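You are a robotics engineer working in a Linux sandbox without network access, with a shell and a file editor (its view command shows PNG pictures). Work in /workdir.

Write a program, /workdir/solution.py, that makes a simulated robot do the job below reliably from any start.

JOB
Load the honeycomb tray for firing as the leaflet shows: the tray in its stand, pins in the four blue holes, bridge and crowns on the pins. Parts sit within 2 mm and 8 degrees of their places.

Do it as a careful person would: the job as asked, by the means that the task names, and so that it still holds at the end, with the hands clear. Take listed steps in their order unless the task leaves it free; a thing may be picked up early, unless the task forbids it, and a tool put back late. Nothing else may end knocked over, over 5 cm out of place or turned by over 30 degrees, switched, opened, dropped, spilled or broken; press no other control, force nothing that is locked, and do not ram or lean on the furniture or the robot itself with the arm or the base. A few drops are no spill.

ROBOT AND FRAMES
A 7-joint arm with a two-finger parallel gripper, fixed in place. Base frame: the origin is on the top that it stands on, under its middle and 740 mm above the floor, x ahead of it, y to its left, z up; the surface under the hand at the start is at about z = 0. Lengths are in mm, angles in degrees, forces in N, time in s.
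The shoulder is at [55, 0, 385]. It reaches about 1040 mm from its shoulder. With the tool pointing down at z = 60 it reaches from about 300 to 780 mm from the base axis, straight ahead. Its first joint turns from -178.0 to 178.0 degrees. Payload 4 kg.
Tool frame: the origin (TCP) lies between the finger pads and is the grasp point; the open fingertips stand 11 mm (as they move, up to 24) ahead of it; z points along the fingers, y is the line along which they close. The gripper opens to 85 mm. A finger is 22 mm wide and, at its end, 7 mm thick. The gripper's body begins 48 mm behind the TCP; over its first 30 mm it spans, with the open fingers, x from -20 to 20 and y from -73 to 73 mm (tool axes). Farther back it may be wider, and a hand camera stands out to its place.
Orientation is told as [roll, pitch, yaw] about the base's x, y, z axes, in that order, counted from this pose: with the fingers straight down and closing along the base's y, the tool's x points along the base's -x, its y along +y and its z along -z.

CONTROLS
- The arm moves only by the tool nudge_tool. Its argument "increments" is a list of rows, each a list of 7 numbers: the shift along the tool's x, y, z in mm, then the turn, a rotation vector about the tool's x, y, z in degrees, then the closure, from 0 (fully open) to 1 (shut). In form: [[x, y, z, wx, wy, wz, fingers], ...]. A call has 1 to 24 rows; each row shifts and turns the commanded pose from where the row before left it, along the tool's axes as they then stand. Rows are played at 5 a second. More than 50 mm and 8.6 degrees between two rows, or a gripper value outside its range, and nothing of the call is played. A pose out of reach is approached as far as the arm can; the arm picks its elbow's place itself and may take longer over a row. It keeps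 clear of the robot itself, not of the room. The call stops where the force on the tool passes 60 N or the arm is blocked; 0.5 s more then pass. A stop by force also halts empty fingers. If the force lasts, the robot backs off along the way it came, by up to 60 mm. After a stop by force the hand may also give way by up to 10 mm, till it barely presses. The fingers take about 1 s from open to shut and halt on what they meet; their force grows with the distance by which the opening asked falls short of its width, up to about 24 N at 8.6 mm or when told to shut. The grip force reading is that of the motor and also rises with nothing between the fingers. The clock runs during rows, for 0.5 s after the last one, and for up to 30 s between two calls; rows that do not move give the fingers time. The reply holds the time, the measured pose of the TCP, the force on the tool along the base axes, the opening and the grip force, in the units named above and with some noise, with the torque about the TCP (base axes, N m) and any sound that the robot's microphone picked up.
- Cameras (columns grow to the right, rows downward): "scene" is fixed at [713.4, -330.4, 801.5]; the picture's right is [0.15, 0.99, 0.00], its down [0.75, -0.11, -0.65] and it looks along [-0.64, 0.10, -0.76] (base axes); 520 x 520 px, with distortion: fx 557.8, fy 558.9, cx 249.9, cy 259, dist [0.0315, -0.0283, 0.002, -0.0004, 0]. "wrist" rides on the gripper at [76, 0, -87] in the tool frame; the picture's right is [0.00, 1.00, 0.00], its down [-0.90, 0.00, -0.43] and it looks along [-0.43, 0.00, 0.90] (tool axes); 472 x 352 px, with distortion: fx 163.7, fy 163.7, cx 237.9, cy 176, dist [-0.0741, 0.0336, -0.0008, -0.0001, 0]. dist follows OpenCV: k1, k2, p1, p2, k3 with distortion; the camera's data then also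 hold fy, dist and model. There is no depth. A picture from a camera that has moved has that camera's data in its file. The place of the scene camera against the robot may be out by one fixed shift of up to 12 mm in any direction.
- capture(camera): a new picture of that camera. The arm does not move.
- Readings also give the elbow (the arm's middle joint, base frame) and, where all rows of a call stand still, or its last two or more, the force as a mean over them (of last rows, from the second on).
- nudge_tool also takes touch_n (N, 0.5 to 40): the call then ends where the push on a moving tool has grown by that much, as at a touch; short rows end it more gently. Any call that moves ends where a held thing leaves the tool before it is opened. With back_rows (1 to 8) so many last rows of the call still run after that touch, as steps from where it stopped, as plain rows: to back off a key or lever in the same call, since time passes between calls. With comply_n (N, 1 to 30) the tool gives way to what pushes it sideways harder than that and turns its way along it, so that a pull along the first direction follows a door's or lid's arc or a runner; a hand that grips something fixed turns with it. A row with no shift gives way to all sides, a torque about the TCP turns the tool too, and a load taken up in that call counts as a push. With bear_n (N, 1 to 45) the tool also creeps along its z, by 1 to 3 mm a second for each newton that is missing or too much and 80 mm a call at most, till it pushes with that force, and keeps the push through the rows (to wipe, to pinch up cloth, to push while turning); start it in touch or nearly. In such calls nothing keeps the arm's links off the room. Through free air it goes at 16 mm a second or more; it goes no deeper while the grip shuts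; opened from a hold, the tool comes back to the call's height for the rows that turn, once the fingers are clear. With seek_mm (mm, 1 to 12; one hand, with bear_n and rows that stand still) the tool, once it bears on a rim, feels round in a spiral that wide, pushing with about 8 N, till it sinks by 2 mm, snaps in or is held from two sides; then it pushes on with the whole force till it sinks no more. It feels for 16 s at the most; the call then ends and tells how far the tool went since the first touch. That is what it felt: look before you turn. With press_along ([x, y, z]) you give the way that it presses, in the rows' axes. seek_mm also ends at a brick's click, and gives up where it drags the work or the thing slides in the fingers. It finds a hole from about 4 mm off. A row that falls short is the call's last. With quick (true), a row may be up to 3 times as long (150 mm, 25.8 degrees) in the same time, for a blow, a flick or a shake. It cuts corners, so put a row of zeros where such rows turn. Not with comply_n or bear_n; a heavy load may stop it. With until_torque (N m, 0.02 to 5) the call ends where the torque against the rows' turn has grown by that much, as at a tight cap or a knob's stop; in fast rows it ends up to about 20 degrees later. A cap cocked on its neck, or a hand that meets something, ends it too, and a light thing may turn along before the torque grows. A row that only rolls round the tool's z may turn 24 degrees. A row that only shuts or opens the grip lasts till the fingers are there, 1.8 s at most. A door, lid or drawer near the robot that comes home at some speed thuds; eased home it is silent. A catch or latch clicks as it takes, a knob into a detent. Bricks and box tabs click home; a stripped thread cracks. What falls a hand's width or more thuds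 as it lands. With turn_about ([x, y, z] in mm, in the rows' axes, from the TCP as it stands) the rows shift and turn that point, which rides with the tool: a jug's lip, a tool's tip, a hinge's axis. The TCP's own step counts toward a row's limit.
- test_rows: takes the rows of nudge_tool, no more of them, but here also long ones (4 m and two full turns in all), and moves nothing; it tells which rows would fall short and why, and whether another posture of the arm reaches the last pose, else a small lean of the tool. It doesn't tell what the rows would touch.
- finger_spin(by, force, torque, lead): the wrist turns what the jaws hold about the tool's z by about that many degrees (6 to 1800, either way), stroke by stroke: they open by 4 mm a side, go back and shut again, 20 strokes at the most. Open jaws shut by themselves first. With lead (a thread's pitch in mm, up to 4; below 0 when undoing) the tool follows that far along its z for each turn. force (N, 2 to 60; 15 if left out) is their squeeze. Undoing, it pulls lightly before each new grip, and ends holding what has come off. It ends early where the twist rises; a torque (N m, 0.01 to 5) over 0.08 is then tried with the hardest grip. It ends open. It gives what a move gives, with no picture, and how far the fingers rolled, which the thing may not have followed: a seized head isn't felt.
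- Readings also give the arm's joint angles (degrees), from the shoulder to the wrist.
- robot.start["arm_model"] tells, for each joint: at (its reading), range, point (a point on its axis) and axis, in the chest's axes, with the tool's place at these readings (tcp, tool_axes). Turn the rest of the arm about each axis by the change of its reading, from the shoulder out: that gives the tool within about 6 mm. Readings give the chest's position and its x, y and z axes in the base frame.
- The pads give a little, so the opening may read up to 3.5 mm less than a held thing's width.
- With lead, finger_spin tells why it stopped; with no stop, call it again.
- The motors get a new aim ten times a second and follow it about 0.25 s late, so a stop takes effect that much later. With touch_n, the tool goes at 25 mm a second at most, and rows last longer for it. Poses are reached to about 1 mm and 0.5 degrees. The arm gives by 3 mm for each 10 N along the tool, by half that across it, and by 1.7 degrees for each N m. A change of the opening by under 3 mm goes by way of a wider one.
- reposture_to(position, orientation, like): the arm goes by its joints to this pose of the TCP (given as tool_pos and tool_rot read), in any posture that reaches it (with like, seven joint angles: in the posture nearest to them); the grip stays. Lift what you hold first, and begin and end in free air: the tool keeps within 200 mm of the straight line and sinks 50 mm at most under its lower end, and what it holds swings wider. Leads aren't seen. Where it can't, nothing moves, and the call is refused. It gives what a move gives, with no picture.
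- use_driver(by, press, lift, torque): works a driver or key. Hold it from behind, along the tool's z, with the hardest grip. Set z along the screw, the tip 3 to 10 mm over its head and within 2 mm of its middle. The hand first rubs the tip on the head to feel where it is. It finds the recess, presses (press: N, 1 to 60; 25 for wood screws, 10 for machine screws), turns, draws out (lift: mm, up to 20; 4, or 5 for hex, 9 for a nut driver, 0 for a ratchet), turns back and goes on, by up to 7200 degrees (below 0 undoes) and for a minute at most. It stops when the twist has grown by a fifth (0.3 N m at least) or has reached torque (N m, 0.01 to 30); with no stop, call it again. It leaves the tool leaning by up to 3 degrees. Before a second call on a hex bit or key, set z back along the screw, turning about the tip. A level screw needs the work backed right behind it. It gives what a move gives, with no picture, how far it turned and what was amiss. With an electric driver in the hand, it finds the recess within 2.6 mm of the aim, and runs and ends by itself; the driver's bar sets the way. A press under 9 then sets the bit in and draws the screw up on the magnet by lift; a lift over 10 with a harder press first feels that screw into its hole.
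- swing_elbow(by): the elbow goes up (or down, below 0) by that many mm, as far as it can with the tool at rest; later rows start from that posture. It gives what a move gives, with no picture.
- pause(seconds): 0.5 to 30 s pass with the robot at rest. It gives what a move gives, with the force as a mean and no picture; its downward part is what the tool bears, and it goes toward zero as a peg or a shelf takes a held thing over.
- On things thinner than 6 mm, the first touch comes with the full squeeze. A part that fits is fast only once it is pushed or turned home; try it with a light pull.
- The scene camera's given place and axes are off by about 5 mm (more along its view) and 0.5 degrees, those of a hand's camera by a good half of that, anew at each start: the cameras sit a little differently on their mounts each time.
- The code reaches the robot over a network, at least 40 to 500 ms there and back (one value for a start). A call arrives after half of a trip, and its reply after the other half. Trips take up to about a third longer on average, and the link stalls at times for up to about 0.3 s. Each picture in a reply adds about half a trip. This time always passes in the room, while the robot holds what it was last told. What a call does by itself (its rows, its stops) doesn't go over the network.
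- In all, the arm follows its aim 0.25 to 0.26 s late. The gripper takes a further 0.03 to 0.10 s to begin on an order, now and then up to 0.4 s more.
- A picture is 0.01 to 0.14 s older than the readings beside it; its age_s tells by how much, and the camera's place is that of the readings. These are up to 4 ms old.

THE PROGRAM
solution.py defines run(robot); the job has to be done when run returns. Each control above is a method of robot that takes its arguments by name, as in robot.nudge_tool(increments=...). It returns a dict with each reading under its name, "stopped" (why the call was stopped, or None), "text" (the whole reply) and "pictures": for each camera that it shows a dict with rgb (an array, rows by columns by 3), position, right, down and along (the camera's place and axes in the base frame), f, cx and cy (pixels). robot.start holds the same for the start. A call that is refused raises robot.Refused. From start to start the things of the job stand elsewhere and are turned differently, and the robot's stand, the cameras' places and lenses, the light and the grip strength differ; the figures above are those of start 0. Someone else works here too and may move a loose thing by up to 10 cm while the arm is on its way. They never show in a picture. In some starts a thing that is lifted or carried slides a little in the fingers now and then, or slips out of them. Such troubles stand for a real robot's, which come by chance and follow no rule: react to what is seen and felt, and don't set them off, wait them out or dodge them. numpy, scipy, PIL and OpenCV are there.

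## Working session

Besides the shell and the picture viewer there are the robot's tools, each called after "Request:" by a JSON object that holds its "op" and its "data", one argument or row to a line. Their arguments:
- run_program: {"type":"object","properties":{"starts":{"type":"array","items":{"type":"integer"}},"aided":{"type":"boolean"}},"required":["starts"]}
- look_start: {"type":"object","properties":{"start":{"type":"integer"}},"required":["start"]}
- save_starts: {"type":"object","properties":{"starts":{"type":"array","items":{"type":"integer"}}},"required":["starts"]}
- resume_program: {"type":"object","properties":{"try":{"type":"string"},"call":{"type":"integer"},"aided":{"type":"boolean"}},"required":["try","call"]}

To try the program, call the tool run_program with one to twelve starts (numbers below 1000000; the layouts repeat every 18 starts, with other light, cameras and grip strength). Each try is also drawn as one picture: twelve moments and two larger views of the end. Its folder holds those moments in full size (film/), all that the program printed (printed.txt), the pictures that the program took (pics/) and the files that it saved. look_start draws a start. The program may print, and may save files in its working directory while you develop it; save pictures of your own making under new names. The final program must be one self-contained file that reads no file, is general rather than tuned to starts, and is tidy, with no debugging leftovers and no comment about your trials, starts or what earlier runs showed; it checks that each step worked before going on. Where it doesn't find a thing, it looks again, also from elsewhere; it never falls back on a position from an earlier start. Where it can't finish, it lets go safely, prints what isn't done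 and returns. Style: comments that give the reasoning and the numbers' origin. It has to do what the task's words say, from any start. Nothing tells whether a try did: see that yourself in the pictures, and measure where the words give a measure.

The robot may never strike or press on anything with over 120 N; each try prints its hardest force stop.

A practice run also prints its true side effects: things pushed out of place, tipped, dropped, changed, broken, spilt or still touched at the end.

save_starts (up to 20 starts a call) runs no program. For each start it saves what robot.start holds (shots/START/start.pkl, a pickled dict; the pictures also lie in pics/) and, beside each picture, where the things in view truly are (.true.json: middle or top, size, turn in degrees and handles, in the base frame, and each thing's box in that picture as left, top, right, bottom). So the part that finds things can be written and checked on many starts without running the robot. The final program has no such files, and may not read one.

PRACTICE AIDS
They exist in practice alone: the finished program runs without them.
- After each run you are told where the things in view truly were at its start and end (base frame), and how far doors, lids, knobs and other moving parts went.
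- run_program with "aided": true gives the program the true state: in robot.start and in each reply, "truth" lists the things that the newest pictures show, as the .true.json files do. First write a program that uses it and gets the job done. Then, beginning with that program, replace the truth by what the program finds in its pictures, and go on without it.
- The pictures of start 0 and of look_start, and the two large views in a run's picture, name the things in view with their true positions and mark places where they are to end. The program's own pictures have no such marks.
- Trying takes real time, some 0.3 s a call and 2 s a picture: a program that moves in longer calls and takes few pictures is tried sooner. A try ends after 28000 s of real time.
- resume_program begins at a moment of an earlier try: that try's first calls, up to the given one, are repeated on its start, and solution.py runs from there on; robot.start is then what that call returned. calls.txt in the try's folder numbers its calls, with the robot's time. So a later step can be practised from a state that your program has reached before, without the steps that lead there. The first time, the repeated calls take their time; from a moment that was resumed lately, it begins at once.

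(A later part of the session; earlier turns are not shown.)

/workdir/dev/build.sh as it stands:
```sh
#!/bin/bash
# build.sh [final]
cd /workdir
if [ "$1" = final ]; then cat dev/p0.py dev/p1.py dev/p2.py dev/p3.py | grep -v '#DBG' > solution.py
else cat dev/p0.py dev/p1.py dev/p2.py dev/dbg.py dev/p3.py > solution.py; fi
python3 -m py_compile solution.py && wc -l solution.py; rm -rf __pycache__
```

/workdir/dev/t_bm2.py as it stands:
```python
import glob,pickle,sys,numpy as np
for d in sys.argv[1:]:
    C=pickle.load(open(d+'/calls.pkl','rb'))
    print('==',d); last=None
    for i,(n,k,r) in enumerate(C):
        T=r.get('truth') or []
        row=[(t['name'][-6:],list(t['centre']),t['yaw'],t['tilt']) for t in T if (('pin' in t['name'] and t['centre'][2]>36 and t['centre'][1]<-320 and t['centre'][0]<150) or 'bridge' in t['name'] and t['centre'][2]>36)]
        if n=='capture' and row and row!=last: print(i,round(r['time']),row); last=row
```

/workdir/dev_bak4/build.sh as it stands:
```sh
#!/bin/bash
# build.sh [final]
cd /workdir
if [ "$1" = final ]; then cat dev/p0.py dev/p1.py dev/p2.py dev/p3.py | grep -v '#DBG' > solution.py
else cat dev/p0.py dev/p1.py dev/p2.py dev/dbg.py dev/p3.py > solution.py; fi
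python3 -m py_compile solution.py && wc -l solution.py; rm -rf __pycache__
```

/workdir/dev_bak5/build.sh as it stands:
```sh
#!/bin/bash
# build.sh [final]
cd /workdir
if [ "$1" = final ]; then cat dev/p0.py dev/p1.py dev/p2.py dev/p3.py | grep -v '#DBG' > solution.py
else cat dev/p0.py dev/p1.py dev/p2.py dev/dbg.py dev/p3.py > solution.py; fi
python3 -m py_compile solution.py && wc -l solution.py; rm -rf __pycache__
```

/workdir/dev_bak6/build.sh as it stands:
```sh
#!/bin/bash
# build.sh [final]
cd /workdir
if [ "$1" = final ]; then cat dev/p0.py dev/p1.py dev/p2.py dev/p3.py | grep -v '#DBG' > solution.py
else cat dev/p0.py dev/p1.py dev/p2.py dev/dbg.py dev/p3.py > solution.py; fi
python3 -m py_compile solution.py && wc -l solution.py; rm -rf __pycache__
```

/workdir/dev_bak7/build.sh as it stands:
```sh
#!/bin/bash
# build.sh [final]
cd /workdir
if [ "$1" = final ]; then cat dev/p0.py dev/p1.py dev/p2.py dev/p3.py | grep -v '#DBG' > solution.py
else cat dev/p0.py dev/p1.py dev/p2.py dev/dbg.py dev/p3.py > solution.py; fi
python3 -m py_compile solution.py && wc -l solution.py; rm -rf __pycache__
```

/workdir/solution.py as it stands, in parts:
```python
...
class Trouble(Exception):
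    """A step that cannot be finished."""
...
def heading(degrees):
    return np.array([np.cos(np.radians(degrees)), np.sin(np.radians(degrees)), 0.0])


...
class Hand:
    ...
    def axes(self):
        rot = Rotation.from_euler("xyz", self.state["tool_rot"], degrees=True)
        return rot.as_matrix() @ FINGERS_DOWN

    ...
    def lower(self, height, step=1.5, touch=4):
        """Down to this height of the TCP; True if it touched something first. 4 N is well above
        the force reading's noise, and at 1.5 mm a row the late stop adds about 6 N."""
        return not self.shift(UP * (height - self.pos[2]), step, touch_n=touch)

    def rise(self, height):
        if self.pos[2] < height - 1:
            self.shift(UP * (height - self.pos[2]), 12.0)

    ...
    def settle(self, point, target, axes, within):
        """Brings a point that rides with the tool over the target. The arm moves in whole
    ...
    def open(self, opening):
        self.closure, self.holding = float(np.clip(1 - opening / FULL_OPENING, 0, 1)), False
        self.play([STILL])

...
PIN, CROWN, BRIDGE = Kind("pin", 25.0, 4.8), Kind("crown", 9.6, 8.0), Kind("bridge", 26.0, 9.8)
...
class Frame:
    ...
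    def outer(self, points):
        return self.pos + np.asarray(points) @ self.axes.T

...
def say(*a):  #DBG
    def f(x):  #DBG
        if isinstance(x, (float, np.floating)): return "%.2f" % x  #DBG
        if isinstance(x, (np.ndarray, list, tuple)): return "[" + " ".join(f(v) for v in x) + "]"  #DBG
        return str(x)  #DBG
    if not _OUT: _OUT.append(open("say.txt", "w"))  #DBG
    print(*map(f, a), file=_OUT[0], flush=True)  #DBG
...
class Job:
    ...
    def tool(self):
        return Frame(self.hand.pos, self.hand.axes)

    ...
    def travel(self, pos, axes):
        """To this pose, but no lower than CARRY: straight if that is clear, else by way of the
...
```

```bash
cd /workdir && sed -i "s/round(r\['time'\]),//; s/if n=='capture' and row/if row/" dev/t_bm2.py && python3 dev/t_bm2.py runs/067_start41 runs/067_start46 runs/067_start47 runs/067_start42 runs/064_start142 | cut -c1-220
```

```text
== runs/067_start41
78 [('ng pin', [127.0, -327.0, 75.0], -45.0, 1)]
79 [('ng pin', [128.0, -326.0, 74.0], -45.0, 1)]
80 [('ng pin', [128.0, -326.0, 50.0], -45.0, 1)]
81 [('ng pin', [128.0, -327.0, 50.0], -45.0, 1)]
82 [('ng pin', [128.0, -325.0, 50.0], -45.0, 1)]
84 [('ng pin', [128.0, -326.0, 50.0], -45.0, 2)]
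85 [('ng pin', [128.0, -326.0, 40.0], -45.0, 2)]
86 [('ng pin', [128.0, -326.0, 40.0], -45.0, 0)]
100 [('ng pin', [128.0, -326.0, 40.0], -45.0, 0), ('ng pin', [140.0, -340.0, 72.0], -44.0, 1)]
101 [('ng pin', [128.0, -326.0, 40.0], -45.0, 0), ('ng pin', [142.0, -339.0, 72.0], -44.0, 1)]
102 [('ng pin', [128.0, -326.0, 40.0], -45.0, 0), ('ng pin', [142.0, -339.0, 51.0], -44.0, 1)]
103 [('ng pin', [128.0, -326.0, 40.0], -45.0, 0), ('ng pin', [141.0, -339.0, 51.0], -44.0, 1)]
104 [('ng pin', [128.0, -326.0, 40.0], -45.0, 0), ('ng pin', [141.0, -339.0, 40.0], -44.0, 1)]
105 [('ng pin', [128.0, -326.0, 40.0], -45.0, 0), ('ng pin', [141.0, -339.0, 40.0], -44.0, 0)]
125 [('ng pin', [128.0, -326.0, 40.0], -45.0, 0), ('ng pin', [140.0, -339.0, 40.0], -45.0, 0)]
137 [('ng pin', [128.0, -325.0, 40.0], -45.0, 0), ('ng pin', [141.0, -338.0, 40.0], -44.0, 0)]
138 [('ng pin', [128.0, -325.0, 52.0], -45.0, 0), ('ng pin', [140.0, -338.0, 52.0], -44.0, 0)]
139 [('ng pin', [128.0, -326.0, 96.0], -45.0, 0), ('ng pin', [140.0, -338.0, 96.0], -44.0, 0)]
179 [('ng pin', [127.0, -327.0, 61.0], -44.0, 0), ('ng pin', [140.0, -339.0, 61.0], -44.0, 0)]
181 [('ng pin', [128.0, -327.0, 61.0], -44.0, 1), ('ng pin', [141.0, -339.0, 61.0], -44.0, 1)]
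182 [('ng pin', [128.0, -326.0, 47.0], -44.0, 1), ('ng pin', [141.0, -339.0, 47.0], -44.0, 1)]
183 [('ng pin', [128.0, -326.0, 42.0], -44.0, 1), ('ng pin', [141.0, -339.0, 42.0], -44.0, 1)]
184 [('ng pin', [128.0, -326.0, 40.0], -46.0, 0), ('ng pin', [141.0, -339.0, 40.0], -44.0, 0)]
230 [('ng pin', [128.0, -326.0, 40.0], -46.0, 0), ('ng pin', [141.0, -339.0, 40.0], -45.0, 0)]
244 [('ng pin', [128.0, -326.0, 40.0], -46.0, 0), ('ng pin', [141.0, -339.0, 40.0], -45.0, 0), ('bridge', [85.0, -226.0, 78.0], 135.0, 0)]
245 [('ng pin', [128.0, -326.0, 40.0], -46.0, 0), ('ng pin', [141.0, -339.0, 40.0], -45.0, 0), ('bridge', [135.0, -333.0, 76.0], 135.0, 0)]
246 [('ng pin', [128.0, -326.0, 40.0], -46.0, 0), ('ng pin', [141.0, -339.0, 40.0], -45.0, 0), ('bridge', [135.0, -333.0, 61.0], 135.0, 0)]
247 [('ng pin', [128.0, -326.0, 40.0], -46.0, 0), ('ng pin', [141.0, -339.0, 40.0], -45.0, 0), ('bridge', [134.0, -332.0, 61.0], 135.0, 1)]
248 [('ng pin', [128.0, -326.0, 40.0], -46.0, 0), ('ng pin', [141.0, -339.0, 40.0], -45.0, 0), ('bridge', [134.0, -333.0, 61.0], 135.0, 1)]
249 [('ng pin', [128.0, -326.0, 40.0], -46.0, 0), ('ng pin', [141.0, -339.0, 40.0], -45.0, 0), ('bridge', [135.0, -333.0, 61.0], 135.0, 0)]
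250 [('ng pin', [128.0, -326.0, 40.0], -46.0, 0), ('ng pin', [141.0, -339.0, 40.0], -45.0, 0), ('bridge', [134.0, -332.0, 61.0], 135.0, 1)]
251 [('ng pin', [128.0, -326.0, 40.0], -46.0, 0), ('ng pin', [141.0, -339.0, 40.0], -45.0, 0), ('bridge', [134.0, -332.0, 56.0], 135.0, 1)]
252 [('ng pin', [128.0, -326.0, 40.0], -46.0, 0), ('ng pin', [141.0, -339.0, 40.0], -45.0, 0), ('bridge', [134.0, -332.0, 61.0], 135.0, 1)]
253 [('ng pin', [128.0, -326.0, 40.0], -46.0, 0), ('ng pin', [141.0, -339.0, 40.0], -45.0, 0), ('bridge', [136.0, -333.0, 60.0], 135.0, 0)]
254 [('ng pin', [128.0, -326.0, 40.0], -46.0, 0), ('ng pin', [141.0, -339.0, 40.0], -45.0, 0), ('bridge', [136.0, -332.0, 60.0], 135.0, 1)]
255 [('ng pin', [128.0, -326.0, 40.0], -46.0, 0), ('ng pin', [141.0, -339.0, 40.0], -45.0, 0), ('bridge', [136.0, -333.0, 60.0], 135.0, 1)]
256 [('ng pin', [128.0, -326.0, 39.0], -46.0, 0), ('ng pin', [141.0, -339.0, 39.0], -45.0, 1), ('bridge', [136.0, -333.0, 57.0], 135.0, 1)]
257 [('ng pin', [128.0, -326.0, 40.0], -46.0, 0), ('ng pin', [141.0, -339.0, 40.0], -45.0, 0), ('bridge', [136.0, -334.0, 61.0], 135.0, 1)]
258 [('ng pin', [128.0, -326.0, 40.0], -46.0, 0), ('ng pin', [141.0, -339.0, 40.0], -45.0, 0), ('bridge', [133.0, -332.0, 61.0], 135.0, 0)]
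259 [('ng pin', [128.0, -326.0, 39.0], -46.0, 0), ('ng pin', [141.0, -339.0, 39.0], -45.0, 0), ('bridge', [133.0, -332.0, 57.0], 135.0, 0)]
260 [('ng pin', [128.0, -326.0, 40.0], -46.0, 0), ('ng pin', [141.0, -339.0, 40.0], -45.0, 0), ('bridge', [133.0, -332.0, 60.0], 135.0, 0)]
261 [('ng pin', [128.0, -326.0, 40.0], -46.0, 0), ('ng pin', [141.0, -339.0, 40.0], -45.0, 0), ('bridge', [134.0, -332.0, 60.0], 135.0, 1)]
262 [('ng pin', [128.0, -326.0, 40.0], -46.0, 0), ('ng pin', [141.0, -339.0, 40.0], -45.0, 0), ('bridge', [134.0, -331.0, 60.0], 135.0, 1)]
263 [('ng pin', [128.0, -326.0, 39.0], -46.0, 1), ('ng pin', [141.0, -339.0, 40.0], -45.0, 0), ('bridge', [134.0, -331.0, 56.0], 135.0, 1)]
264 [('ng pin', [128.0, -326.0, 40.0], -46.0, 0), ('ng pin', [141.0, -339.0, 40.0], -45.0, 0), ('bridge', [134.0, -331.0, 60.0], 135.0, 1)]
265 [('ng pin', [128.0, -326.0, 40.0], -46.0, 0), ('ng pin', [141.0, -339.0, 40.0], -45.0, 0), ('bridge', [135.0, -334.0, 59.0], 135.0, 1)]
266 [('ng pin', [128.0, -326.0, 40.0], -46.0, 0), ('ng pin', [141.0, -339.0, 40.0], -45.0, 0), ('bridge', [136.0, -334.0, 59.0], 135.0, 1)]
267 [('ng pin', [128.0, -326.0, 40.0], -46.0, 0), ('ng pin', [141.0, -339.0, 40.0], -45.0, 0), ('bridge', [135.0, -334.0, 59.0], 135.0, 0)]
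268 [('ng pin', [128.0, -326.0, 40.0], -46.0, 0), ('ng pin', [141.0, -339.0, 40.0], -45.0, 0), ('bridge', [136.0, -333.0, 59.0], 135.0, 1)]
269 [('ng pin', [128.0, -326.0, 39.0], -46.0, 0), ('ng pin', [141.0, -339.0, 39.0], -45.0, 0), ('bridge', [136.0, -334.0, 56.0], 135.0, 1)]
270 [('ng pin', [128.0, -326.0, 40.0], -46.0, 0), ('ng pin', [141.0, -339.0, 40.0], -45.0, 0), ('bridge', [136.0, -333.0, 59.0], 135.0, 1)]
271 [('ng pin', [128.0, -326.0, 40.0], -46.0, 0), ('ng pin', [141.0, -339.0, 40.0], -45.0, 0), ('bridge', [134.0, -333.0, 59.0], 135.0, 1)]
272 [('ng pin', [128.0, -326.0, 39.0], -46.0, 1), ('ng pin', [141.0, -339.0, 40.0], -45.0, 0), ('bridge', [134.0, -334.0, 57.0], 135.0, 1)]
273 [('ng pin', [128.0, -326.0, 40.0], -46.0, 0), ('ng pin', [141.0, -339.0, 40.0], -45.0, 0), ('bridge', [134.0, -334.0, 59.0], 135.0, 1)]
274 [('ng pin', [128.0, -326.0, 40.0], -46.0, 0), ('ng pin', [141.0, -339.0, 40.0], -45.0, 0), ('bridge', [135.0, -332.0, 59.0], 135.0, 1)]
275 [('ng pin', [128.0, -326.0, 40.0], -46.0, 0), ('ng pin', [141.0, -339.0, 40.0], -45.0, 0), ('bridge', [135.0, -331.0, 59.0], 135.0, 1)]
276 [('ng pin', [128.0, -326.0, 39.0], -46.0, 0), ('ng pin', [141.0, -339.0, 40.0], -45.0, 0), ('bridge', [135.0, -331.0, 57.0], 135.0, 1)]
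277 [('ng pin', [128.0, -326.0, 40.0], -46.0, 0), ('ng pin', [141.0, -339.0, 40.0], -45.0, 0), ('bridge', [135.0, -331.0, 60.0], 135.0, 1)]
278 [('ng pin', [128.0, -326.0, 40.0], -46.0, 0), ('ng pin', [141.0, -339.0, 40.0], -45.0, 0), ('bridge', [137.0, -332.0, 59.0], 135.0, 1)]
279 [('ng pin', [128.0, -326.0, 40.0], -46.0, 0), ('ng pin', [141.0, -339.0, 39.0], -45.0, 0), ('bridge', [137.0, -332.0, 57.0], 135.0, 1)]
280 [('ng pin', [128.0, -326.0, 40.0], -46.0, 0), ('ng pin', [141.0, -339.0, 40.0], -45.0, 0), ('bridge', [137.0, -332.0, 61.0], 135.0, 1)]
281 [('ng pin', [128.0, -326.0, 40.0], -46.0, 0), ('ng pin', [141.0, -339.0, 40.0], -45.0, 0), ('bridge', [136.0, -331.0, 61.0], 135.0, 1)]
282 [('ng pin', [128.0, -326.0, 39.0], -46.0, 0), ('ng pin', [141.0, -339.0, 39.0], -45.0, 0), ('bridge', [136.0, -331.0, 56.0], 135.0, 1)]
283 [('ng pin', [128.0, -326.0, 40.0], -46.0, 0), ('ng pin', [141.0, -339.0, 40.0], -45.0, 0), ('bridge', [136.0, -331.0, 60.0], 135.0, 1)]
284 [('ng pin', [128.0, -326.0, 40.0], -46.0, 0), ('ng pin', [141.0, -339.0, 40.0], -45.0, 0), ('bridge', [134.0, -331.0, 59.0], 135.0, 1)]
285 [('ng pin', [128.0, -326.0, 40.0], -46.0, 0), ('ng pin', [141.0, -339.0, 39.0], -45.0, 0), ('bridge', [134.0, -331.0, 57.0], 135.0, 1)]
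286 [('ng pin', [128.0, -326.0, 40.0], -46.0, 0), ('ng pin', [141.0, -339.0, 40.0], -45.0, 0), ('bridge', [134.0, -330.0, 60.0], 135.0, 1)]
287 [('ng pin', [128.0, -326.0, 40.0], -46.0, 0), ('ng pin', [141.0, -339.0, 40.0], -45.0, 0), ('bridge', [132.0, -332.0, 60.0], 135.0, 1)]
288 [('ng pin', [128.0, -326.0, 40.0], -46.0, 0), ('ng pin', [141.0, -339.0, 40.0], -45.0, 0), ('bridge', [133.0, -332.0, 60.0], 135.0, 1)]
289 [('ng pin', [128.0, -326.0, 40.0], -46.0, 0), ('ng pin', [141.0, -339.0, 40.0], -45.0, 0), ('bridge', [132.0, -331.0, 60.0], 135.0, 1)]
290 [('ng pin', [128.0, -326.0, 39.0], -46.0, 0), ('ng pin', [141.0, -339.0, 39.0], -45.0, 0), ('bridge', [132.0, -332.0, 57.0], 135.0, 1)]
291 [('ng pin', [128.0, -326.0, 40.0], -46.0, 0), ('ng pin', [141.0, -339.0, 40.0], -45.0, 0), ('bridge', [132.0, -332.0, 61.0], 135.0, 1)]
292 [('ng pin', [128.0, -326.0, 40.0], -46.0, 0), ('ng pin', [141.0, -339.0, 40.0], -45.0, 0), ('bridge', [132.0, -333.0, 61.0], 135.0, 1)]
293 [('ng pin', [129.0, -326.0, 39.0], -46.0, 1), ('ng pin', [141.0, -339.0, 40.0], -45.0, 0), ('bridge', [132.0, -333.0, 57.0], 135.0, 1)]
294 [('ng pin', [129.0, -326.0, 40.0], -46.0, 0), ('ng pin', [141.0, -339.0, 40.0], -45.0, 0), ('bridge', [132.0, -333.0, 59.0], 135.0, 1)]
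295 [('ng pin', [129.0, -326.0, 40.0], -46.0, 0), ('ng pin', [141.0, -339.0, 40.0], -45.0, 0), ('bridge', [133.0, -335.0, 59.0], 135.0, 0)]
296 [('ng pin', [128.0, -326.0, 39.0], -46.0, 0), ('ng pin', [141.0, -339.0, 39.0], -45.0, 1), ('bridge', [133.0, -335.0, 57.0], 135.0, 0)]
297 [('ng pin', [128.0, -326.0, 40.0], -46.0, 0), ('ng pin', [141.0, -339.0, 40.0], -45.0, 0), ('bridge', [133.0, -335.0, 61.0], 135.0, 0)]
298 [('ng pin', [128.0, -326.0, 40.0], -46.0, 0), ('ng pin', [141.0, -339.0, 40.0], -45.0, 0), ('bridge', [136.0, -335.0, 61.0], 135.0, 0)]
299 [('ng pin', [128.0, -326.0, 39.0], -46.0, 0), ('ng pin', [141.0, -339.0, 39.0], -45.0, 0), ('bridge', [136.0, -335.0, 57.0], 135.0, 0)]
300 [('ng pin', [128.0, -326.0, 40.0], -46.0, 0), ('ng pin', [141.0, -339.0, 40.0], -45.0, 0), ('bridge', [136.0, -335.0, 60.0], 135.0, 0)]
301 [('ng pin', [128.0, -326.0, 40.0], -46.0, 0), ('ng pin', [141.0, -339.0, 40.0], -45.0, 0), ('bridge', [137.0, -333.0, 60.0], 135.0, 1)]
302 [('ng pin', [129.0, -326.0, 39.0], -46.0, 0), ('ng pin', [141.0, -339.0, 39.0], -45.0, 0), ('bridge', [137.0, -333.0, 57.0], 135.0, 1)]
303 [('ng pin', [129.0, -326.0, 40.0], -46.0, 0), ('ng pin', [141.0, -339.0, 40.0], -45.0, 0), ('bridge', [137.0, -334.0, 77.0], 135.0, 1)]
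304 [('ng pin', [129.0, -326.0, 40.0], -46.0, 0), ('ng pin', [141.0, -339.0, 40.0], -45.0, 0), ('bridge', [270.0, -392.0, 78.0], 135.0, 0)]
305 [('ng pin', [129.0, -326.0, 40.0], -46.0, 0), ('ng pin', [141.0, -339.0, 40.0], -45.0, 0)]
306 [('ng pin', [129.0, -326.0, 39.0], -46.0, 0), ('ng pin', [141.0, -339.0, 39.0], -45.0, 0)]
307 [('ng pin', [129.0, -326.0, 40.0], -46.0, 0), ('ng pin', [141.0, -339.0, 40.0], -45.0, 0)]
338 [('ng pin', [129.0, -326.0, 39.0], -46.0, 0), ('ng pin', [141.0, -339.0, 39.0], -45.0, 0)]
339 [('ng pin', [129.0, -326.0, 40.0], -46.0, 0), ('ng pin', [141.0, -339.0, 40.0], -45.0, 0)]
342 [('ng pin', [129.0, -326.0, 40.0], -46.0, 0), ('ng pin', [141.0, -339.0, 40.0], -45.0, 0), ('bridge', [271.0, -393.0, 75.0], 136.0, 1)]
343 [('ng pin', [129.0, -326.0, 40.0], -46.0, 0), ('ng pin', [141.0, -339.0, 40.0], -45.0, 0), ('bridge', [136.0, -331.0, 75.0], 135.0, 1)]
344 [('ng pin', [129.0, -326.0, 40.0], -46.0, 0), ('ng pin', [141.0, -339.0, 40.0], -45.0, 0), ('bridge', [135.0, -333.0, 75.0], 135.0, 1)]
345 [('ng pin', [129.0, -326.0, 40.0], -46.0, 0), ('ng pin', [141.0, -339.0, 40.0], -45.0, 0), ('bridge', [135.0, -332.0, 60.0], 135.0, 1)]
346 [('ng pin', [128.0, -326.0, 39.0], -46.0, 1), ('ng pin', [141.0, -339.0, 40.0], -45.0, 0), ('bridge', [135.0, -332.0, 51.0], 135.0, 1)]
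347 [('ng pin', [128.0, -326.0, 40.0], -46.0, 0), ('ng pin', [141.0, -339.0, 40.0], -45.0, 0), ('bridge', [135.0, -333.0, 51.0], 135.0, 0)]
365 [('ng pin', [128.0, -326.0, 39.0], -46.0, 0), ('ng pin', [141.0, -339.0, 40.0], -45.0, 0), ('bridge', [135.0, -332.0, 51.0], 135.0, 0)]
366 [('ng pin', [128.0, -326.0, 40.0], -46.0, 0), ('ng pin', [141.0, -339.0, 40.0], -45.0, 0), ('bridge', [135.0, -333.0, 51.0], 135.0, 0)]
385 [('ng pin', [128.0, -326.0, 40.0], -46.0, 0), ('ng pin', [141.0, -339.0, 40.0], -45.0, 0), ('bridge', [135.0, -332.0, 51.0], 135.0, 0)]
== runs/067_start46
80 [('ng pin', [128.0, -327.0, 72.0], -45.0, 0)]
81 [('ng pin', [128.0, -325.0, 71.0], -45.0, 1)]
82 [('ng pin', [128.0, -326.0, 71.0], -45.0, 1)]
83 [('ng pin', [128.0, -325.0, 71.0], -45.0, 1)]
84 [('ng pin', [128.0, -326.0, 71.0], -45.0, 1)]
85 [('ng pin', [129.0, -326.0, 51.0], -45.0, 1)]
86 [('ng pin', [128.0, -326.0, 51.0], -45.0, 1)]
87 [('ng pin', [128.0, -326.0, 40.0], -45.0, 1)]
88 [('ng pin', [128.0, -325.0, 40.0], -45.0, 0)]
103 [('ng pin', [128.0, -325.0, 40.0], -45.0, 0), ('ng pin', [140.0, -337.0, 76.0], -45.0, 1)]
104 [('ng pin', [128.0, -325.0, 40.0], -45.0, 0), ('ng pin', [141.0, -339.0, 77.0], -45.0, 0)]
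105 [('ng pin', [128.0, -325.0, 40.0], -45.0, 0), ('ng pin', [141.0, -338.0, 76.0], -45.0, 1)]
106 [('ng pin', [128.0, -325.0, 40.0], -45.0, 0), ('ng pin', [141.0, -338.0, 51.0], -45.0, 1)]
107 [('ng pin', [128.0, -325.0, 40.0], -45.0, 0), ('ng pin', [141.0, -339.0, 40.0], -45.0, 1)]
108 [('ng pin', [128.0, -325.0, 40.0], -45.0, 0), ('ng pin', [141.0, -338.0, 40.0], -45.0, 0)]
119 [('ng pin', [128.0, -325.0, 51.0], -45.0, 0), ('ng pin', [141.0, -338.0, 51.0], -45.0, 0)]
120 [('ng pin', [129.0, -325.0, 96.0], -45.0, 0), ('ng pin', [142.0, -338.0, 96.0], -45.0, 0)]
185 [('ng pin', [129.0, -327.0, 62.0], -44.0, 0), ('ng pin', [142.0, -340.0, 62.0], -45.0, 0)]
186 [('ng pin', [130.0, -327.0, 62.0], -44.0, 0), ('ng pin', [142.0, -340.0, 62.0], -45.0, 0)]
187 [('ng pin', [129.0, -326.0, 62.0], -44.0, 1), ('ng pin', [142.0, -338.0, 62.0], -45.0, 1)]
188 [('ng pin', [129.0, -326.0, 48.0], -44.0, 1), ('ng pin', [142.0, -338.0, 48.0], -45.0, 1)]
189 [('ng pin', [128.0, -326.0, 47.0], -44.0, 1), ('ng pin', [141.0, -339.0, 47.0], -45.0, 1)]
190 [('ng pin', [128.0, -326.0, 41.0], -44.0, 1), ('ng pin', [141.0, -339.0, 41.0], -45.0, 1)]
191 [('ng pin', [128.0, -326.0, 40.0], -45.0, 0), ('ng pin', [141.0, -339.0, 40.0], -45.0, 0)]
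273 [('ng pin', [128.0, -326.0, 40.0], -45.0, 0), ('ng pin', [141.0, -339.0, 40.0], -45.0, 0), ('bridge', [85.0, -226.0, 79.0], 135.0, 0)]
274 [('ng pin', [128.0, -326.0, 40.0], -45.0, 0), ('ng pin', [141.0, -339.0, 40.0], -45.0, 0), ('bridge', [135.0, -331.0, 76.0], 135.0, 0)]
275 [('ng pin', [128.0, -326.0, 40.0], -45.0, 0), ('ng pin', [141.0, -339.0, 40.0], -45.0, 0), ('bridge', [134.0, -332.0, 76.0], 135.0, 1)]
276 [('ng pin', [128.0, -326.0, 40.0], -45.0, 0), ('ng pin', [141.0, -339.0, 40.0], -45.0, 0), ('bridge', [134.0, -333.0, 60.0], 135.0, 1)]
277 [('ng pin', [128.0, -326.0, 40.0], -45.0, 0), ('ng pin', [141.0, -339.0, 40.0], -45.0, 0), ('bridge', [135.0, -331.0, 60.0], 135.0, 1)]
278 [('ng pin', [128.0, -326.0, 40.0], -45.0, 0), ('ng pin', [141.0, -339.0, 40.0], -45.0, 0), ('bridge', [135.0, -333.0, 60.0], 135.0, 1)]
279 [('ng pin', [128.0, -326.0, 40.0], -45.0, 0), ('ng pin', [141.0, -339.0, 40.0], -45.0, 0), ('bridge', [134.0, -333.0, 60.0], 135.0, 1)]
< truncated lines 133-330 >
....0, 40.0], -45.0, 0), ('bridge', [135.0, -332.0, 51.0], 135.0, 0)]
== runs/067_start42
83 [('ng pin', [128.0, -325.0, 72.0], -45.0, 2)]
84 [('ng pin', [129.0, -325.0, 72.0], -45.0, 2)]
85 [('ng pin', [128.0, -326.0, 72.0], -45.0, 1)]
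86 [('ng pin', [128.0, -326.0, 51.0], -45.0, 1)]
87 [('ng pin', [128.0, -326.0, 40.0], -45.0, 1)]
88 [('ng pin', [128.0, -326.0, 40.0], -45.0, 0)]
104 [('ng pin', [128.0, -326.0, 40.0], -45.0, 0), ('ng pin', [141.0, -336.0, 74.0], -45.0, 1)]
105 [('ng pin', [128.0, -326.0, 40.0], -45.0, 0), ('ng pin', [142.0, -338.0, 73.0], -45.0, 1)]
106 [('ng pin', [128.0, -326.0, 40.0], -45.0, 0), ('ng pin', [142.0, -338.0, 50.0], -45.0, 1)]
107 [('ng pin', [128.0, -326.0, 40.0], -45.0, 0), ('ng pin', [141.0, -339.0, 50.0], -45.0, 0)]
108 [('ng pin', [128.0, -326.0, 40.0], -45.0, 0), ('ng pin', [141.0, -339.0, 40.0], -45.0, 0)]
146 [('ng pin', [128.0, -325.0, 40.0], -45.0, 0), ('ng pin', [141.0, -338.0, 40.0], -45.0, 0)]
157 [('ng pin', [128.0, -325.0, 51.0], -45.0, 0), ('ng pin', [141.0, -338.0, 51.0], -45.0, 0)]
158 [('ng pin', [128.0, -325.0, 96.0], -45.0, 0), ('ng pin', [141.0, -338.0, 96.0], -45.0, 0)]
195 [('ng pin', [129.0, -327.0, 62.0], -45.0, 1), ('ng pin', [142.0, -340.0, 62.0], -45.0, 1)]
197 [('ng pin', [130.0, -328.0, 48.0], -45.0, 1), ('ng pin', [143.0, -340.0, 48.0], -45.0, 1)]
198 [('ng pin', [129.0, -327.0, 48.0], -45.0, 1), ('ng pin', [142.0, -340.0, 47.0], -45.0, 1)]
199 [('ng pin', [129.0, -327.0, 43.0], -45.0, 1), ('ng pin', [142.0, -340.0, 43.0], -45.0, 1)]
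200 [('ng pin', [128.0, -325.0, 40.0], -45.0, 0), ('ng pin', [141.0, -338.0, 40.0], -44.0, 0)]
237 [('ng pin', [128.0, -325.0, 40.0], -45.0, 0), ('ng pin', [141.0, -338.0, 40.0], -44.0, 0), ('bridge', [85.0, -226.0, 79.0], 135.0, 0)]
238 [('ng pin', [128.0, -325.0, 40.0], -45.0, 0), ('ng pin', [141.0, -338.0, 40.0], -44.0, 0), ('bridge', [132.0, -332.0, 81.0], 135.0, 1)]
239 [('ng pin', [128.0, -325.0, 40.0], -45.0, 0), ('ng pin', [141.0, -338.0, 40.0], -44.0, 0), ('bridge', [135.0, -332.0, 81.0], 135.0, 1)]
240 [('ng pin', [128.0, -325.0, 40.0], -45.0, 0), ('ng pin', [141.0, -338.0, 40.0], -44.0, 0), ('bridge', [135.0, -332.0, 59.0], 135.0, 1)]
241 [('ng pin', [128.0, -326.0, 39.0], -45.0, 1), ('ng pin', [141.0, -339.0, 40.0], -44.0, 0), ('bridge', [135.0, -332.0, 51.0], 135.0, 1)]
242 [('ng pin', [128.0, -326.0, 40.0], -45.0, 0), ('ng pin', [141.0, -339.0, 40.0], -44.0, 0), ('bridge', [135.0, -332.0, 51.0], 135.0, 0)]
264 [('ng pin', [128.0, -326.0, 39.0], -45.0, 0), ('ng pin', [141.0, -338.0, 39.0], -44.0, 0), ('bridge', [135.0, -332.0, 51.0], 135.0, 0)]
265 [('ng pin', [128.0, -326.0, 40.0], -45.0, 0), ('ng pin', [141.0, -339.0, 40.0], -44.0, 0), ('bridge', [135.0, -332.0, 51.0], 135.0, 0)]
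288 [('ng pin', [128.0, -326.0, 40.0], -46.0, 0), ('ng pin', [141.0, -339.0, 40.0], -44.0, 0), ('bridge', [135.0, -332.0, 51.0], 135.0, 0)]
== runs/064_start142
75 [('ng pin', [130.0, -328.0, 75.0], -45.0, 0)]
76 [('ng pin', [128.0, -326.0, 75.0], -45.0, 1)]
77 [('ng pin', [128.0, -325.0, 50.0], -45.0, 1)]
78 [('ng pin', [128.0, -326.0, 51.0], -45.0, 1)]
79 [('ng pin', [128.0, -326.0, 50.0], -46.0, 0)]
80 [('ng pin', [127.0, -327.0, 50.0], -45.0, 1)]
81 [('ng pin', [128.0, -326.0, 50.0], -45.0, 1)]
82 [('ng pin', [129.0, -326.0, 40.0], -45.0, 1)]
83 [('ng pin', [128.0, -326.0, 39.0], -45.0, 0)]
84 [('ng pin', [128.0, -326.0, 40.0], -45.0, 0)]
99 [('ng pin', [141.0, -338.0, 74.0], -45.0, 1), ('ng pin', [128.0, -326.0, 40.0], -45.0, 0)]
100 [('ng pin', [141.0, -339.0, 50.0], -45.0, 1), ('ng pin', [128.0, -326.0, 40.0], -45.0, 0)]
101 [('ng pin', [141.0, -339.0, 40.0], -45.0, 1), ('ng pin', [128.0, -326.0, 40.0], -45.0, 0)]
102 [('ng pin', [141.0, -339.0, 40.0], -45.0, 0), ('ng pin', [128.0, -326.0, 40.0], -45.0, 0)]
120 [('ng pin', [141.0, -339.0, 40.0], -45.0, 0), ('ng pin', [129.0, -326.0, 40.0], -45.0, 0)]
140 [('ng pin', [141.0, -338.0, 40.0], -45.0, 0), ('ng pin', [128.0, -325.0, 40.0], -45.0, 0)]
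154 [('ng pin', [141.0, -338.0, 40.0], -45.0, 0), ('ng pin', [128.0, -325.0, 40.0], -45.0, 0), ('bridge', [85.0, -225.0, 78.0], 136.0, 0)]
155 [('ng pin', [141.0, -338.0, 40.0], -45.0, 0), ('ng pin', [128.0, -325.0, 40.0], -45.0, 0), ('bridge', [136.0, -331.0, 78.0], 136.0, 0)]
156 [('ng pin', [141.0, -338.0, 40.0], -45.0, 0), ('ng pin', [128.0, -325.0, 40.0], -45.0, 0), ('bridge', [135.0, -331.0, 78.0], 137.0, 1)]
157 [('ng pin', [141.0, -338.0, 40.0], -45.0, 0), ('ng pin', [128.0, -325.0, 40.0], -45.0, 0), ('bridge', [134.0, -332.0, 79.0], 136.0, 0)]
158 [('ng pin', [141.0, -338.0, 40.0], -45.0, 0), ('ng pin', [128.0, -325.0, 40.0], -45.0, 0), ('bridge', [134.0, -332.0, 59.0], 136.0, 0)]
159 [('ng pin', [141.0, -338.0, 40.0], -45.0, 0), ('ng pin', [128.0, -325.0, 40.0], -45.0, 0), ('bridge', [134.0, -331.0, 60.0], 137.0, 0)]
160 [('ng pin', [141.0, -338.0, 40.0], -45.0, 0), ('ng pin', [128.0, -325.0, 40.0], -45.0, 0), ('bridge', [135.0, -332.0, 60.0], 136.0, 1)]
161 [('ng pin', [141.0, -338.0, 40.0], -45.0, 0), ('ng pin', [128.0, -325.0, 40.0], -45.0, 0), ('bridge', [134.0, -332.0, 60.0], 136.0, 1)]
162 [('ng pin', [141.0, -338.0, 40.0], -45.0, 0), ('ng pin', [128.0, -325.0, 40.0], -45.0, 0), ('bridge', [135.0, -331.0, 60.0], 137.0, 0)]
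163 [('ng pin', [141.0, -338.0, 39.0], -45.0, 2), ('ng pin', [128.0, -325.0, 39.0], -45.0, 0), ('bridge', [135.0, -331.0, 56.0], 137.0, 0)]
164 [('ng pin', [141.0, -338.0, 40.0], -45.0, 0), ('ng pin', [128.0, -325.0, 40.0], -45.0, 0), ('bridge', [135.0, -331.0, 59.0], 137.0, 0)]
165 [('ng pin', [141.0, -338.0, 40.0], -45.0, 0), ('ng pin', [128.0, -325.0, 40.0], -45.0, 0), ('bridge', [136.0, -331.0, 59.0], 137.0, 0)]
166 [('ng pin', [141.0, -338.0, 40.0], -45.0, 0), ('ng pin', [128.0, -325.0, 40.0], -45.0, 0), ('bridge', [135.0, -332.0, 59.0], 137.0, 0)]
167 [('ng pin', [141.0, -338.0, 40.0], -45.0, 0), ('ng pin', [128.0, -325.0, 40.0], -45.0, 0), ('bridge', [136.0, -331.0, 59.0], 137.0, 0)]
168 [('ng pin', [141.0, -338.0, 40.0], -45.0, 0), ('ng pin', [128.0, -325.0, 40.0], -45.0, 0), ('bridge', [136.0, -332.0, 59.0], 137.0, 1)]
169 [('ng pin', [141.0, -338.0, 40.0], -45.0, 1), ('ng pin', [128.0, -325.0, 40.0], -45.0, 0), ('bridge', [136.0, -332.0, 56.0], 137.0, 1)]
170 [('ng pin', [141.0, -338.0, 40.0], -45.0, 0), ('ng pin', [128.0, -325.0, 40.0], -45.0, 0), ('bridge', [135.0, -332.0, 60.0], 137.0, 1)]
171 [('ng pin', [141.0, -338.0, 40.0], -45.0, 0), ('ng pin', [128.0, -325.0, 40.0], -45.0, 0), ('bridge', [134.0, -331.0, 61.0], 137.0, 1)]
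172 [('ng pin', [141.0, -338.0, 40.0], -45.0, 0), ('ng pin', [128.0, -325.0, 40.0], -45.0, 0), ('bridge', [133.0, -332.0, 62.0], 137.0, 0)]
173 [('ng pin', [141.0, -338.0, 39.0], -45.0, 1), ('ng pin', [128.0, -326.0, 39.0], -45.0, 0), ('bridge', [133.0, -332.0, 57.0], 137.0, 0)]
174 [('ng pin', [141.0, -338.0, 40.0], -45.0, 0), ('ng pin', [128.0, -325.0, 40.0], -45.0, 0), ('bridge', [133.0, -332.0, 62.0], 137.0, 0)]
175 [('ng pin', [141.0, -338.0, 40.0], -45.0, 0), ('ng pin', [128.0, -325.0, 40.0], -45.0, 0), ('bridge', [134.0, -330.0, 62.0], 137.0, 1)]
176 [('ng pin', [141.0, -338.0, 39.0], -45.0, 2), ('ng pin', [128.0, -325.0, 40.0], -45.0, 0), ('bridge', [134.0, -331.0, 57.0], 137.0, 1)]
177 [('ng pin', [141.0, -338.0, 40.0], -45.0, 0), ('ng pin', [128.0, -325.0, 40.0], -45.0, 0), ('bridge', [134.0, -331.0, 62.0], 137.0, 1)]
178 [('ng pin', [141.0, -338.0, 40.0], -45.0, 0), ('ng pin', [128.0, -325.0, 40.0], -45.0, 0), ('bridge', [135.0, -333.0, 61.0], 137.0, 1)]
179 [('ng pin', [141.0, -338.0, 39.0], -45.0, 0), ('ng pin', [128.0, -325.0, 40.0], -45.0, 0), ('bridge', [135.0, -333.0, 57.0], 137.0, 1)]
180 [('ng pin', [141.0, -338.0, 40.0], -45.0, 0), ('ng pin', [128.0, -325.0, 40.0], -45.0, 0), ('bridge', [135.0, -333.0, 62.0], 137.0, 1)]
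181 [('ng pin', [141.0, -338.0, 40.0], -45.0, 0), ('ng pin', [128.0, -325.0, 40.0], -45.0, 0), ('bridge', [134.0, -334.0, 62.0], 137.0, 1)]
182 [('ng pin', [141.0, -338.0, 40.0], -45.0, 0), ('ng pin', [128.0, -325.0, 40.0], -45.0, 0), ('bridge', [135.0, -333.0, 62.0], 137.0, 1)]
183 [('ng pin', [141.0, -338.0, 40.0], -45.0, 0), ('ng pin', [128.0, -325.0, 40.0], -45.0, 0), ('bridge', [134.0, -332.0, 62.0], 137.0, 1)]
184 [('ng pin', [141.0, -338.0, 40.0], -45.0, 0), ('ng pin', [128.0, -325.0, 40.0], -45.0, 0), ('bridge', [133.0, -333.0, 61.0], 137.0, 1)]
185 [('ng pin', [141.0, -338.0, 39.0], -45.0, 2), ('ng pin', [128.0, -325.0, 39.0], -45.0, 0), ('bridge', [134.0, -334.0, 57.0], 137.0, 1)]
186 [('ng pin', [141.0, -338.0, 40.0], -45.0, 0), ('ng pin', [128.0, -325.0, 40.0], -45.0, 0), ('bridge', [134.0, -334.0, 62.0], 137.0, 1)]
187 [('ng pin', [141.0, -338.0, 40.0], -45.0, 0), ('ng pin', [128.0, -325.0, 40.0], -45.0, 0), ('bridge', [135.0, -331.0, 62.0], 136.0, 1)]
188 [('ng pin', [141.0, -338.0, 39.0], -45.0, 2), ('ng pin', [128.0, -325.0, 40.0], -45.0, 0), ('bridge', [135.0, -331.0, 57.0], 136.0, 1)]
189 [('ng pin', [141.0, -338.0, 40.0], -45.0, 0), ('ng pin', [128.0, -325.0, 40.0], -45.0, 0), ('bridge', [135.0, -331.0, 62.0], 136.0, 1)]
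190 [('ng pin', [141.0, -338.0, 40.0], -45.0, 0), ('ng pin', [128.0, -325.0, 40.0], -45.0, 0), ('bridge', [137.0, -332.0, 62.0], 136.0, 1)]
191 [('ng pin', [141.0, -338.0, 40.0], -45.0, 0), ('ng pin', [128.0, -325.0, 40.0], -45.0, 0), ('bridge', [137.0, -331.0, 62.0], 136.0, 0)]
192 [('ng pin', [141.0, -338.0, 40.0], -45.0, 0), ('ng pin', [128.0, -325.0, 40.0], -45.0, 0), ('bridge', [137.0, -330.0, 61.0], 137.0, 1)]
193 [('ng pin', [141.0, -338.0, 40.0], -45.0, 0), ('ng pin', [128.0, -325.0, 40.0], -45.0, 0), ('bridge', [137.0, -331.0, 62.0], 137.0, 1)]
194 [('ng pin', [141.0, -338.0, 39.0], -45.0, 0), ('ng pin', [128.0, -325.0, 40.0], -45.0, 0), ('bridge', [137.0, -331.0, 57.0], 137.0, 1)]
195 [('ng pin', [141.0, -338.0, 40.0], -45.0, 0), ('ng pin', [128.0, -325.0, 40.0], -45.0, 0), ('bridge', [137.0, -331.0, 62.0], 137.0, 1)]
196 [('ng pin', [141.0, -338.0, 40.0], -45.0, 0), ('ng pin', [128.0, -325.0, 40.0], -45.0, 0), ('bridge', [136.0, -330.0, 61.0], 137.0, 1)]
197 [('ng pin', [141.0, -338.0, 39.0], -45.0, 1), ('ng pin', [128.0, -326.0, 39.0], -45.0, 0), ('bridge', [136.0, -330.0, 57.0], 137.0, 1)]
198 [('ng pin', [141.0, -338.0, 40.0], -45.0, 0), ('ng pin', [128.0, -326.0, 40.0], -45.0, 0), ('bridge', [136.0, -330.0, 62.0], 137.0, 1)]
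199 [('ng pin', [141.0, -338.0, 40.0], -45.0, 0), ('ng pin', [128.0, -326.0, 40.0], -45.0, 0), ('bridge', [134.0, -329.0, 62.0], 137.0, 0)]
200 [('ng pin', [141.0, -338.0, 39.0], -45.0, 0), ('ng pin', [128.0, -325.0, 39.0], -45.0, 0), ('bridge', [134.0, -329.0, 57.0], 137.0, 0)]
201 [('ng pin', [141.0, -338.0, 40.0], -45.0, 0), ('ng pin', [128.0, -326.0, 40.0], -45.0, 0), ('bridge', [134.0, -329.0, 62.0], 137.0, 0)]
202 [('ng pin', [141.0, -338.0, 40.0], -45.0, 0), ('ng pin', [128.0, -326.0, 40.0], -45.0, 0), ('bridge', [133.0, -331.0, 61.0], 136.0, 1)]
203 [('ng pin', [141.0, -338.0, 40.0], -45.0, 0), ('ng pin', [128.0, -326.0, 40.0], -45.0, 0), ('bridge', [132.0, -331.0, 61.0], 137.0, 1)]
204 [('ng pin', [141.0, -338.0, 39.0], -45.0, 0), ('ng pin', [128.0, -325.0, 40.0], -45.0, 0), ('bridge', [132.0, -330.0, 57.0], 137.0, 1)]
205 [('ng pin', [141.0, -338.0, 40.0], -45.0, 0), ('ng pin', [128.0, -325.0, 40.0], -45.0, 0), ('bridge', [132.0, -330.0, 62.0], 137.0, 1)]
206 [('ng pin', [141.0, -338.0, 40.0], -45.0, 0), ('ng pin', [128.0, -325.0, 40.0], -45.0, 0), ('bridge', [132.0, -332.0, 62.0], 137.0, 1)]
207 [('ng pin', [141.0, -338.0, 39.0], -45.0, 1), ('ng pin', [128.0, -325.0, 40.0], -45.0, 0), ('bridge', [132.0, -333.0, 57.0], 137.0, 1)]
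208 [('ng pin', [141.0, -338.0, 40.0], -45.0, 0), ('ng pin', [128.0, -325.0, 40.0], -45.0, 0), ('bridge', [133.0, -333.0, 62.0], 137.0, 1)]
210 [('ng pin', [141.0, -338.0, 39.0], -45.0, 1), ('ng pin', [128.0, -325.0, 40.0], -45.0, 0), ('bridge', [133.0, -334.0, 57.0], 137.0, 1)]
211 [('ng pin', [141.0, -338.0, 40.0], -45.0, 0), ('ng pin', [128.0, -325.0, 40.0], -45.0, 0), ('bridge', [134.0, -334.0, 61.0], 137.0, 1)]
212 [('ng pin', [141.0, -338.0, 40.0], -45.0, 0), ('ng pin', [128.0, -325.0, 40.0], -45.0, 0), ('bridge', [135.0, -334.0, 62.0], 137.0, 1)]
213 [('ng pin', [141.0, -338.0, 39.0], -45.0, 1), ('ng pin', [128.0, -325.0, 40.0], -45.0, 0), ('bridge', [135.0, -334.0, 57.0], 137.0, 1)]
214 [('ng pin', [141.0, -338.0, 40.0], -45.0, 0), ('ng pin', [128.0, -325.0, 40.0], -45.0, 0), ('bridge', [135.0, -334.0, 62.0], 137.0, 1)]
215 [('ng pin', [141.0, -338.0, 40.0], -45.0, 0), ('ng pin', [128.0, -325.0, 40.0], -45.0, 0), ('bridge', [137.0, -334.0, 61.0], 137.0, 1)]
216 [('ng pin', [141.0, -338.0, 40.0], -45.0, 0), ('ng pin', [128.0, -325.0, 40.0], -45.0, 0), ('bridge', [137.0, -333.0, 61.0], 137.0, 1)]
217 [('ng pin', [141.0, -338.0, 40.0], -45.0, 0), ('ng pin', [128.0, -325.0, 40.0], -45.0, 0), ('bridge', [136.0, -332.0, 61.0], 137.0, 1)]
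218 [('ng pin', [141.0, -338.0, 40.0], -45.0, 0), ('ng pin', [128.0, -325.0, 40.0], -45.0, 0), ('bridge', [136.0, -334.0, 61.0], 137.0, 1)]
219 [('ng pin', [141.0, -338.0, 39.0], -45.0, 1), ('ng pin', [129.0, -326.0, 39.0], -45.0, 2), ('bridge', [137.0, -334.0, 57.0], 137.0, 1)]
220 [('ng pin', [141.0, -338.0, 40.0], -45.0, 0), ('ng pin', [128.0, -326.0, 40.0], -45.0, 0), ('bridge', [137.0, -334.0, 79.0], 137.0, 1)]
221 [('ng pin', [141.0, -338.0, 40.0], -45.0, 0), ('ng pin', [128.0, -326.0, 40.0], -45.0, 0), ('bridge', [269.0, -392.0, 80.0], 137.0, 1)]
222 [('ng pin', [141.0, -338.0, 40.0], -45.0, 0), ('ng pin', [128.0, -326.0, 40.0], -45.0, 0)]
223 [('ng pin', [141.0, -338.0, 39.0], -45.0, 0), ('ng pin', [128.0, -326.0, 39.0], -45.0, 0)]
224 [('ng pin', [141.0, -338.0, 40.0], -45.0, 0), ('ng pin', [128.0, -326.0, 40.0], -45.0, 0)]
256 [('ng pin', [141.0, -338.0, 39.0], -45.0, 0), ('ng pin', [128.0, -326.0, 39.0], -45.0, 0)]
257 [('ng pin', [141.0, -338.0, 40.0], -45.0, 0), ('ng pin', [128.0, -326.0, 40.0], -45.0, 0)]
260 [('ng pin', [141.0, -338.0, 40.0], -45.0, 0), ('ng pin', [128.0, -326.0, 40.0], -45.0, 0), ('bridge', [270.0, -392.0, 74.0], 139.0, 2)]
261 [('ng pin', [141.0, -338.0, 40.0], -45.0, 0), ('ng pin', [128.0, -326.0, 40.0], -45.0, 0), ('bridge', [135.0, -331.0, 75.0], 137.0, 2)]
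262 [('ng pin', [141.0, -338.0, 40.0], -45.0, 0), ('ng pin', [128.0, -326.0, 40.0], -45.0, 0), ('bridge', [135.0, -332.0, 75.0], 137.0, 2)]
263 [('ng pin', [141.0, -338.0, 40.0], -45.0, 0), ('ng pin', [128.0, -326.0, 40.0], -45.0, 0), ('bridge', [135.0, -332.0, 60.0], 137.0, 2)]
264 [('ng pin', [141.0, -338.0, 39.0], -45.0, 1), ('ng pin', [128.0, -326.0, 39.0], -45.0, 0), ('bridge', [135.0, -332.0, 51.0], 137.0, 2)]
265 [('ng pin', [141.0, -338.0, 40.0], -45.0, 0), ('ng pin', [128.0, -326.0, 40.0], -45.0, 0), ('bridge', [135.0, -332.0, 51.0], 136.0, 0)]
283 [('ng pin', [141.0, -338.0, 39.0], -45.0, 0), ('ng pin', [128.0, -326.0, 39.0], -45.0, 0), ('bridge', [135.0, -332.0, 51.0], 136.0, 0)]
284 [('ng pin', [141.0, -338.0, 40.0], -45.0, 0), ('ng pin', [128.0, -326.0, 40.0], -45.0, 0), ('bridge', [135.0, -332.0, 51.0], 136.0, 0)]
```

```bash
cd /workdir && cat > dev/x_map.py <<'P'


# practice experiment: map from where the bridge goes onto its pins
RNG = np.random.default_rng()
_put = Job.put
def put(self, kind, in_hand, target, axes, depth):
    if kind is not BRIDGE:
        return _put(self, kind, in_hand, target, axes, depth)
    hand, goal = self.hand, target - axes @ in_hand
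    self.travel(goal, axes)
    hand.settle(in_hand, target, axes, 0.8)
    hand.lower(goal[2] + 3, 3.0)
    for _ in range(70):
        aside = 1.9 * np.sqrt(RNG.random()) * heading(RNG.uniform(0, 360))
        hand.rise(goal[2] + 3)
        hand.settle(in_hand, target + aside, axes, 0.45)
        over = self.tool.outer(in_hand) - target
        hand.lower(goal[2] - 4, 0.8, 2.5)
        down = self.tool.outer(in_hand) - target
        T = hand.state.get("truth") or []
        say("MAP", self.tray.axes.T @ over, self.tray.axes.T @ down, [(t["yaw"], t["tilt"]) for t in T if "bridge" in t["name"]], [t["centre"][2] for t in T if "pin" in t["name"]])
    _put(self, kind, in_hand, target, axes, depth)
    raise Trouble("mapped")
Job.put = put
P
bash dev/build.sh && cat dev/x_map.py >> solution.py
cat > dev/t_map.py <<'P'
import glob,re,sys,numpy as np
for d in sorted(glob.glob('/workdir/runs/'+sys.argv[1]+'*')):
    R=[]
    for l in open(d+'/say.txt'):
        if l.startswith('MAP'):
            v=[float(x) for x in re.findall(r'-?\d+\.?\d*',l)]
            R.append(v[:8])
    R=np.array(R)
    if not len(R): continue
    ok=R[:,5]<-2.5
    P=(R[:,:2]+R[:,3:5])/2
    G=[[' ']*21 for _ in range(15)]
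    for p,o in zip(P,ok):
        c,r=int(round(p[0]/0.2))+10,7-int(round(p[1]/0.3))
        if 0<=c<21 and 0<=r<15: G[r][c]='O' if o and G[r][c] in ' O' else ('.' if not o and G[r][c] in ' .' else '%')
    print(d.split('/')[-1],'n',len(R),'ok',ok.sum(),'mean ok',P[ok].mean(0).round(2),'sd',P[ok].std(0).round(2),'yaw',R[:,6].mean().round(1),'tilt',R[:,7].mean().round(1),''.join('O' if o else '.' for o in ok))
    if len(sys.argv)>2:
        for r in G: print('   |'+''.join(r)+'|')
P
```

```text
1656 solution.py
```

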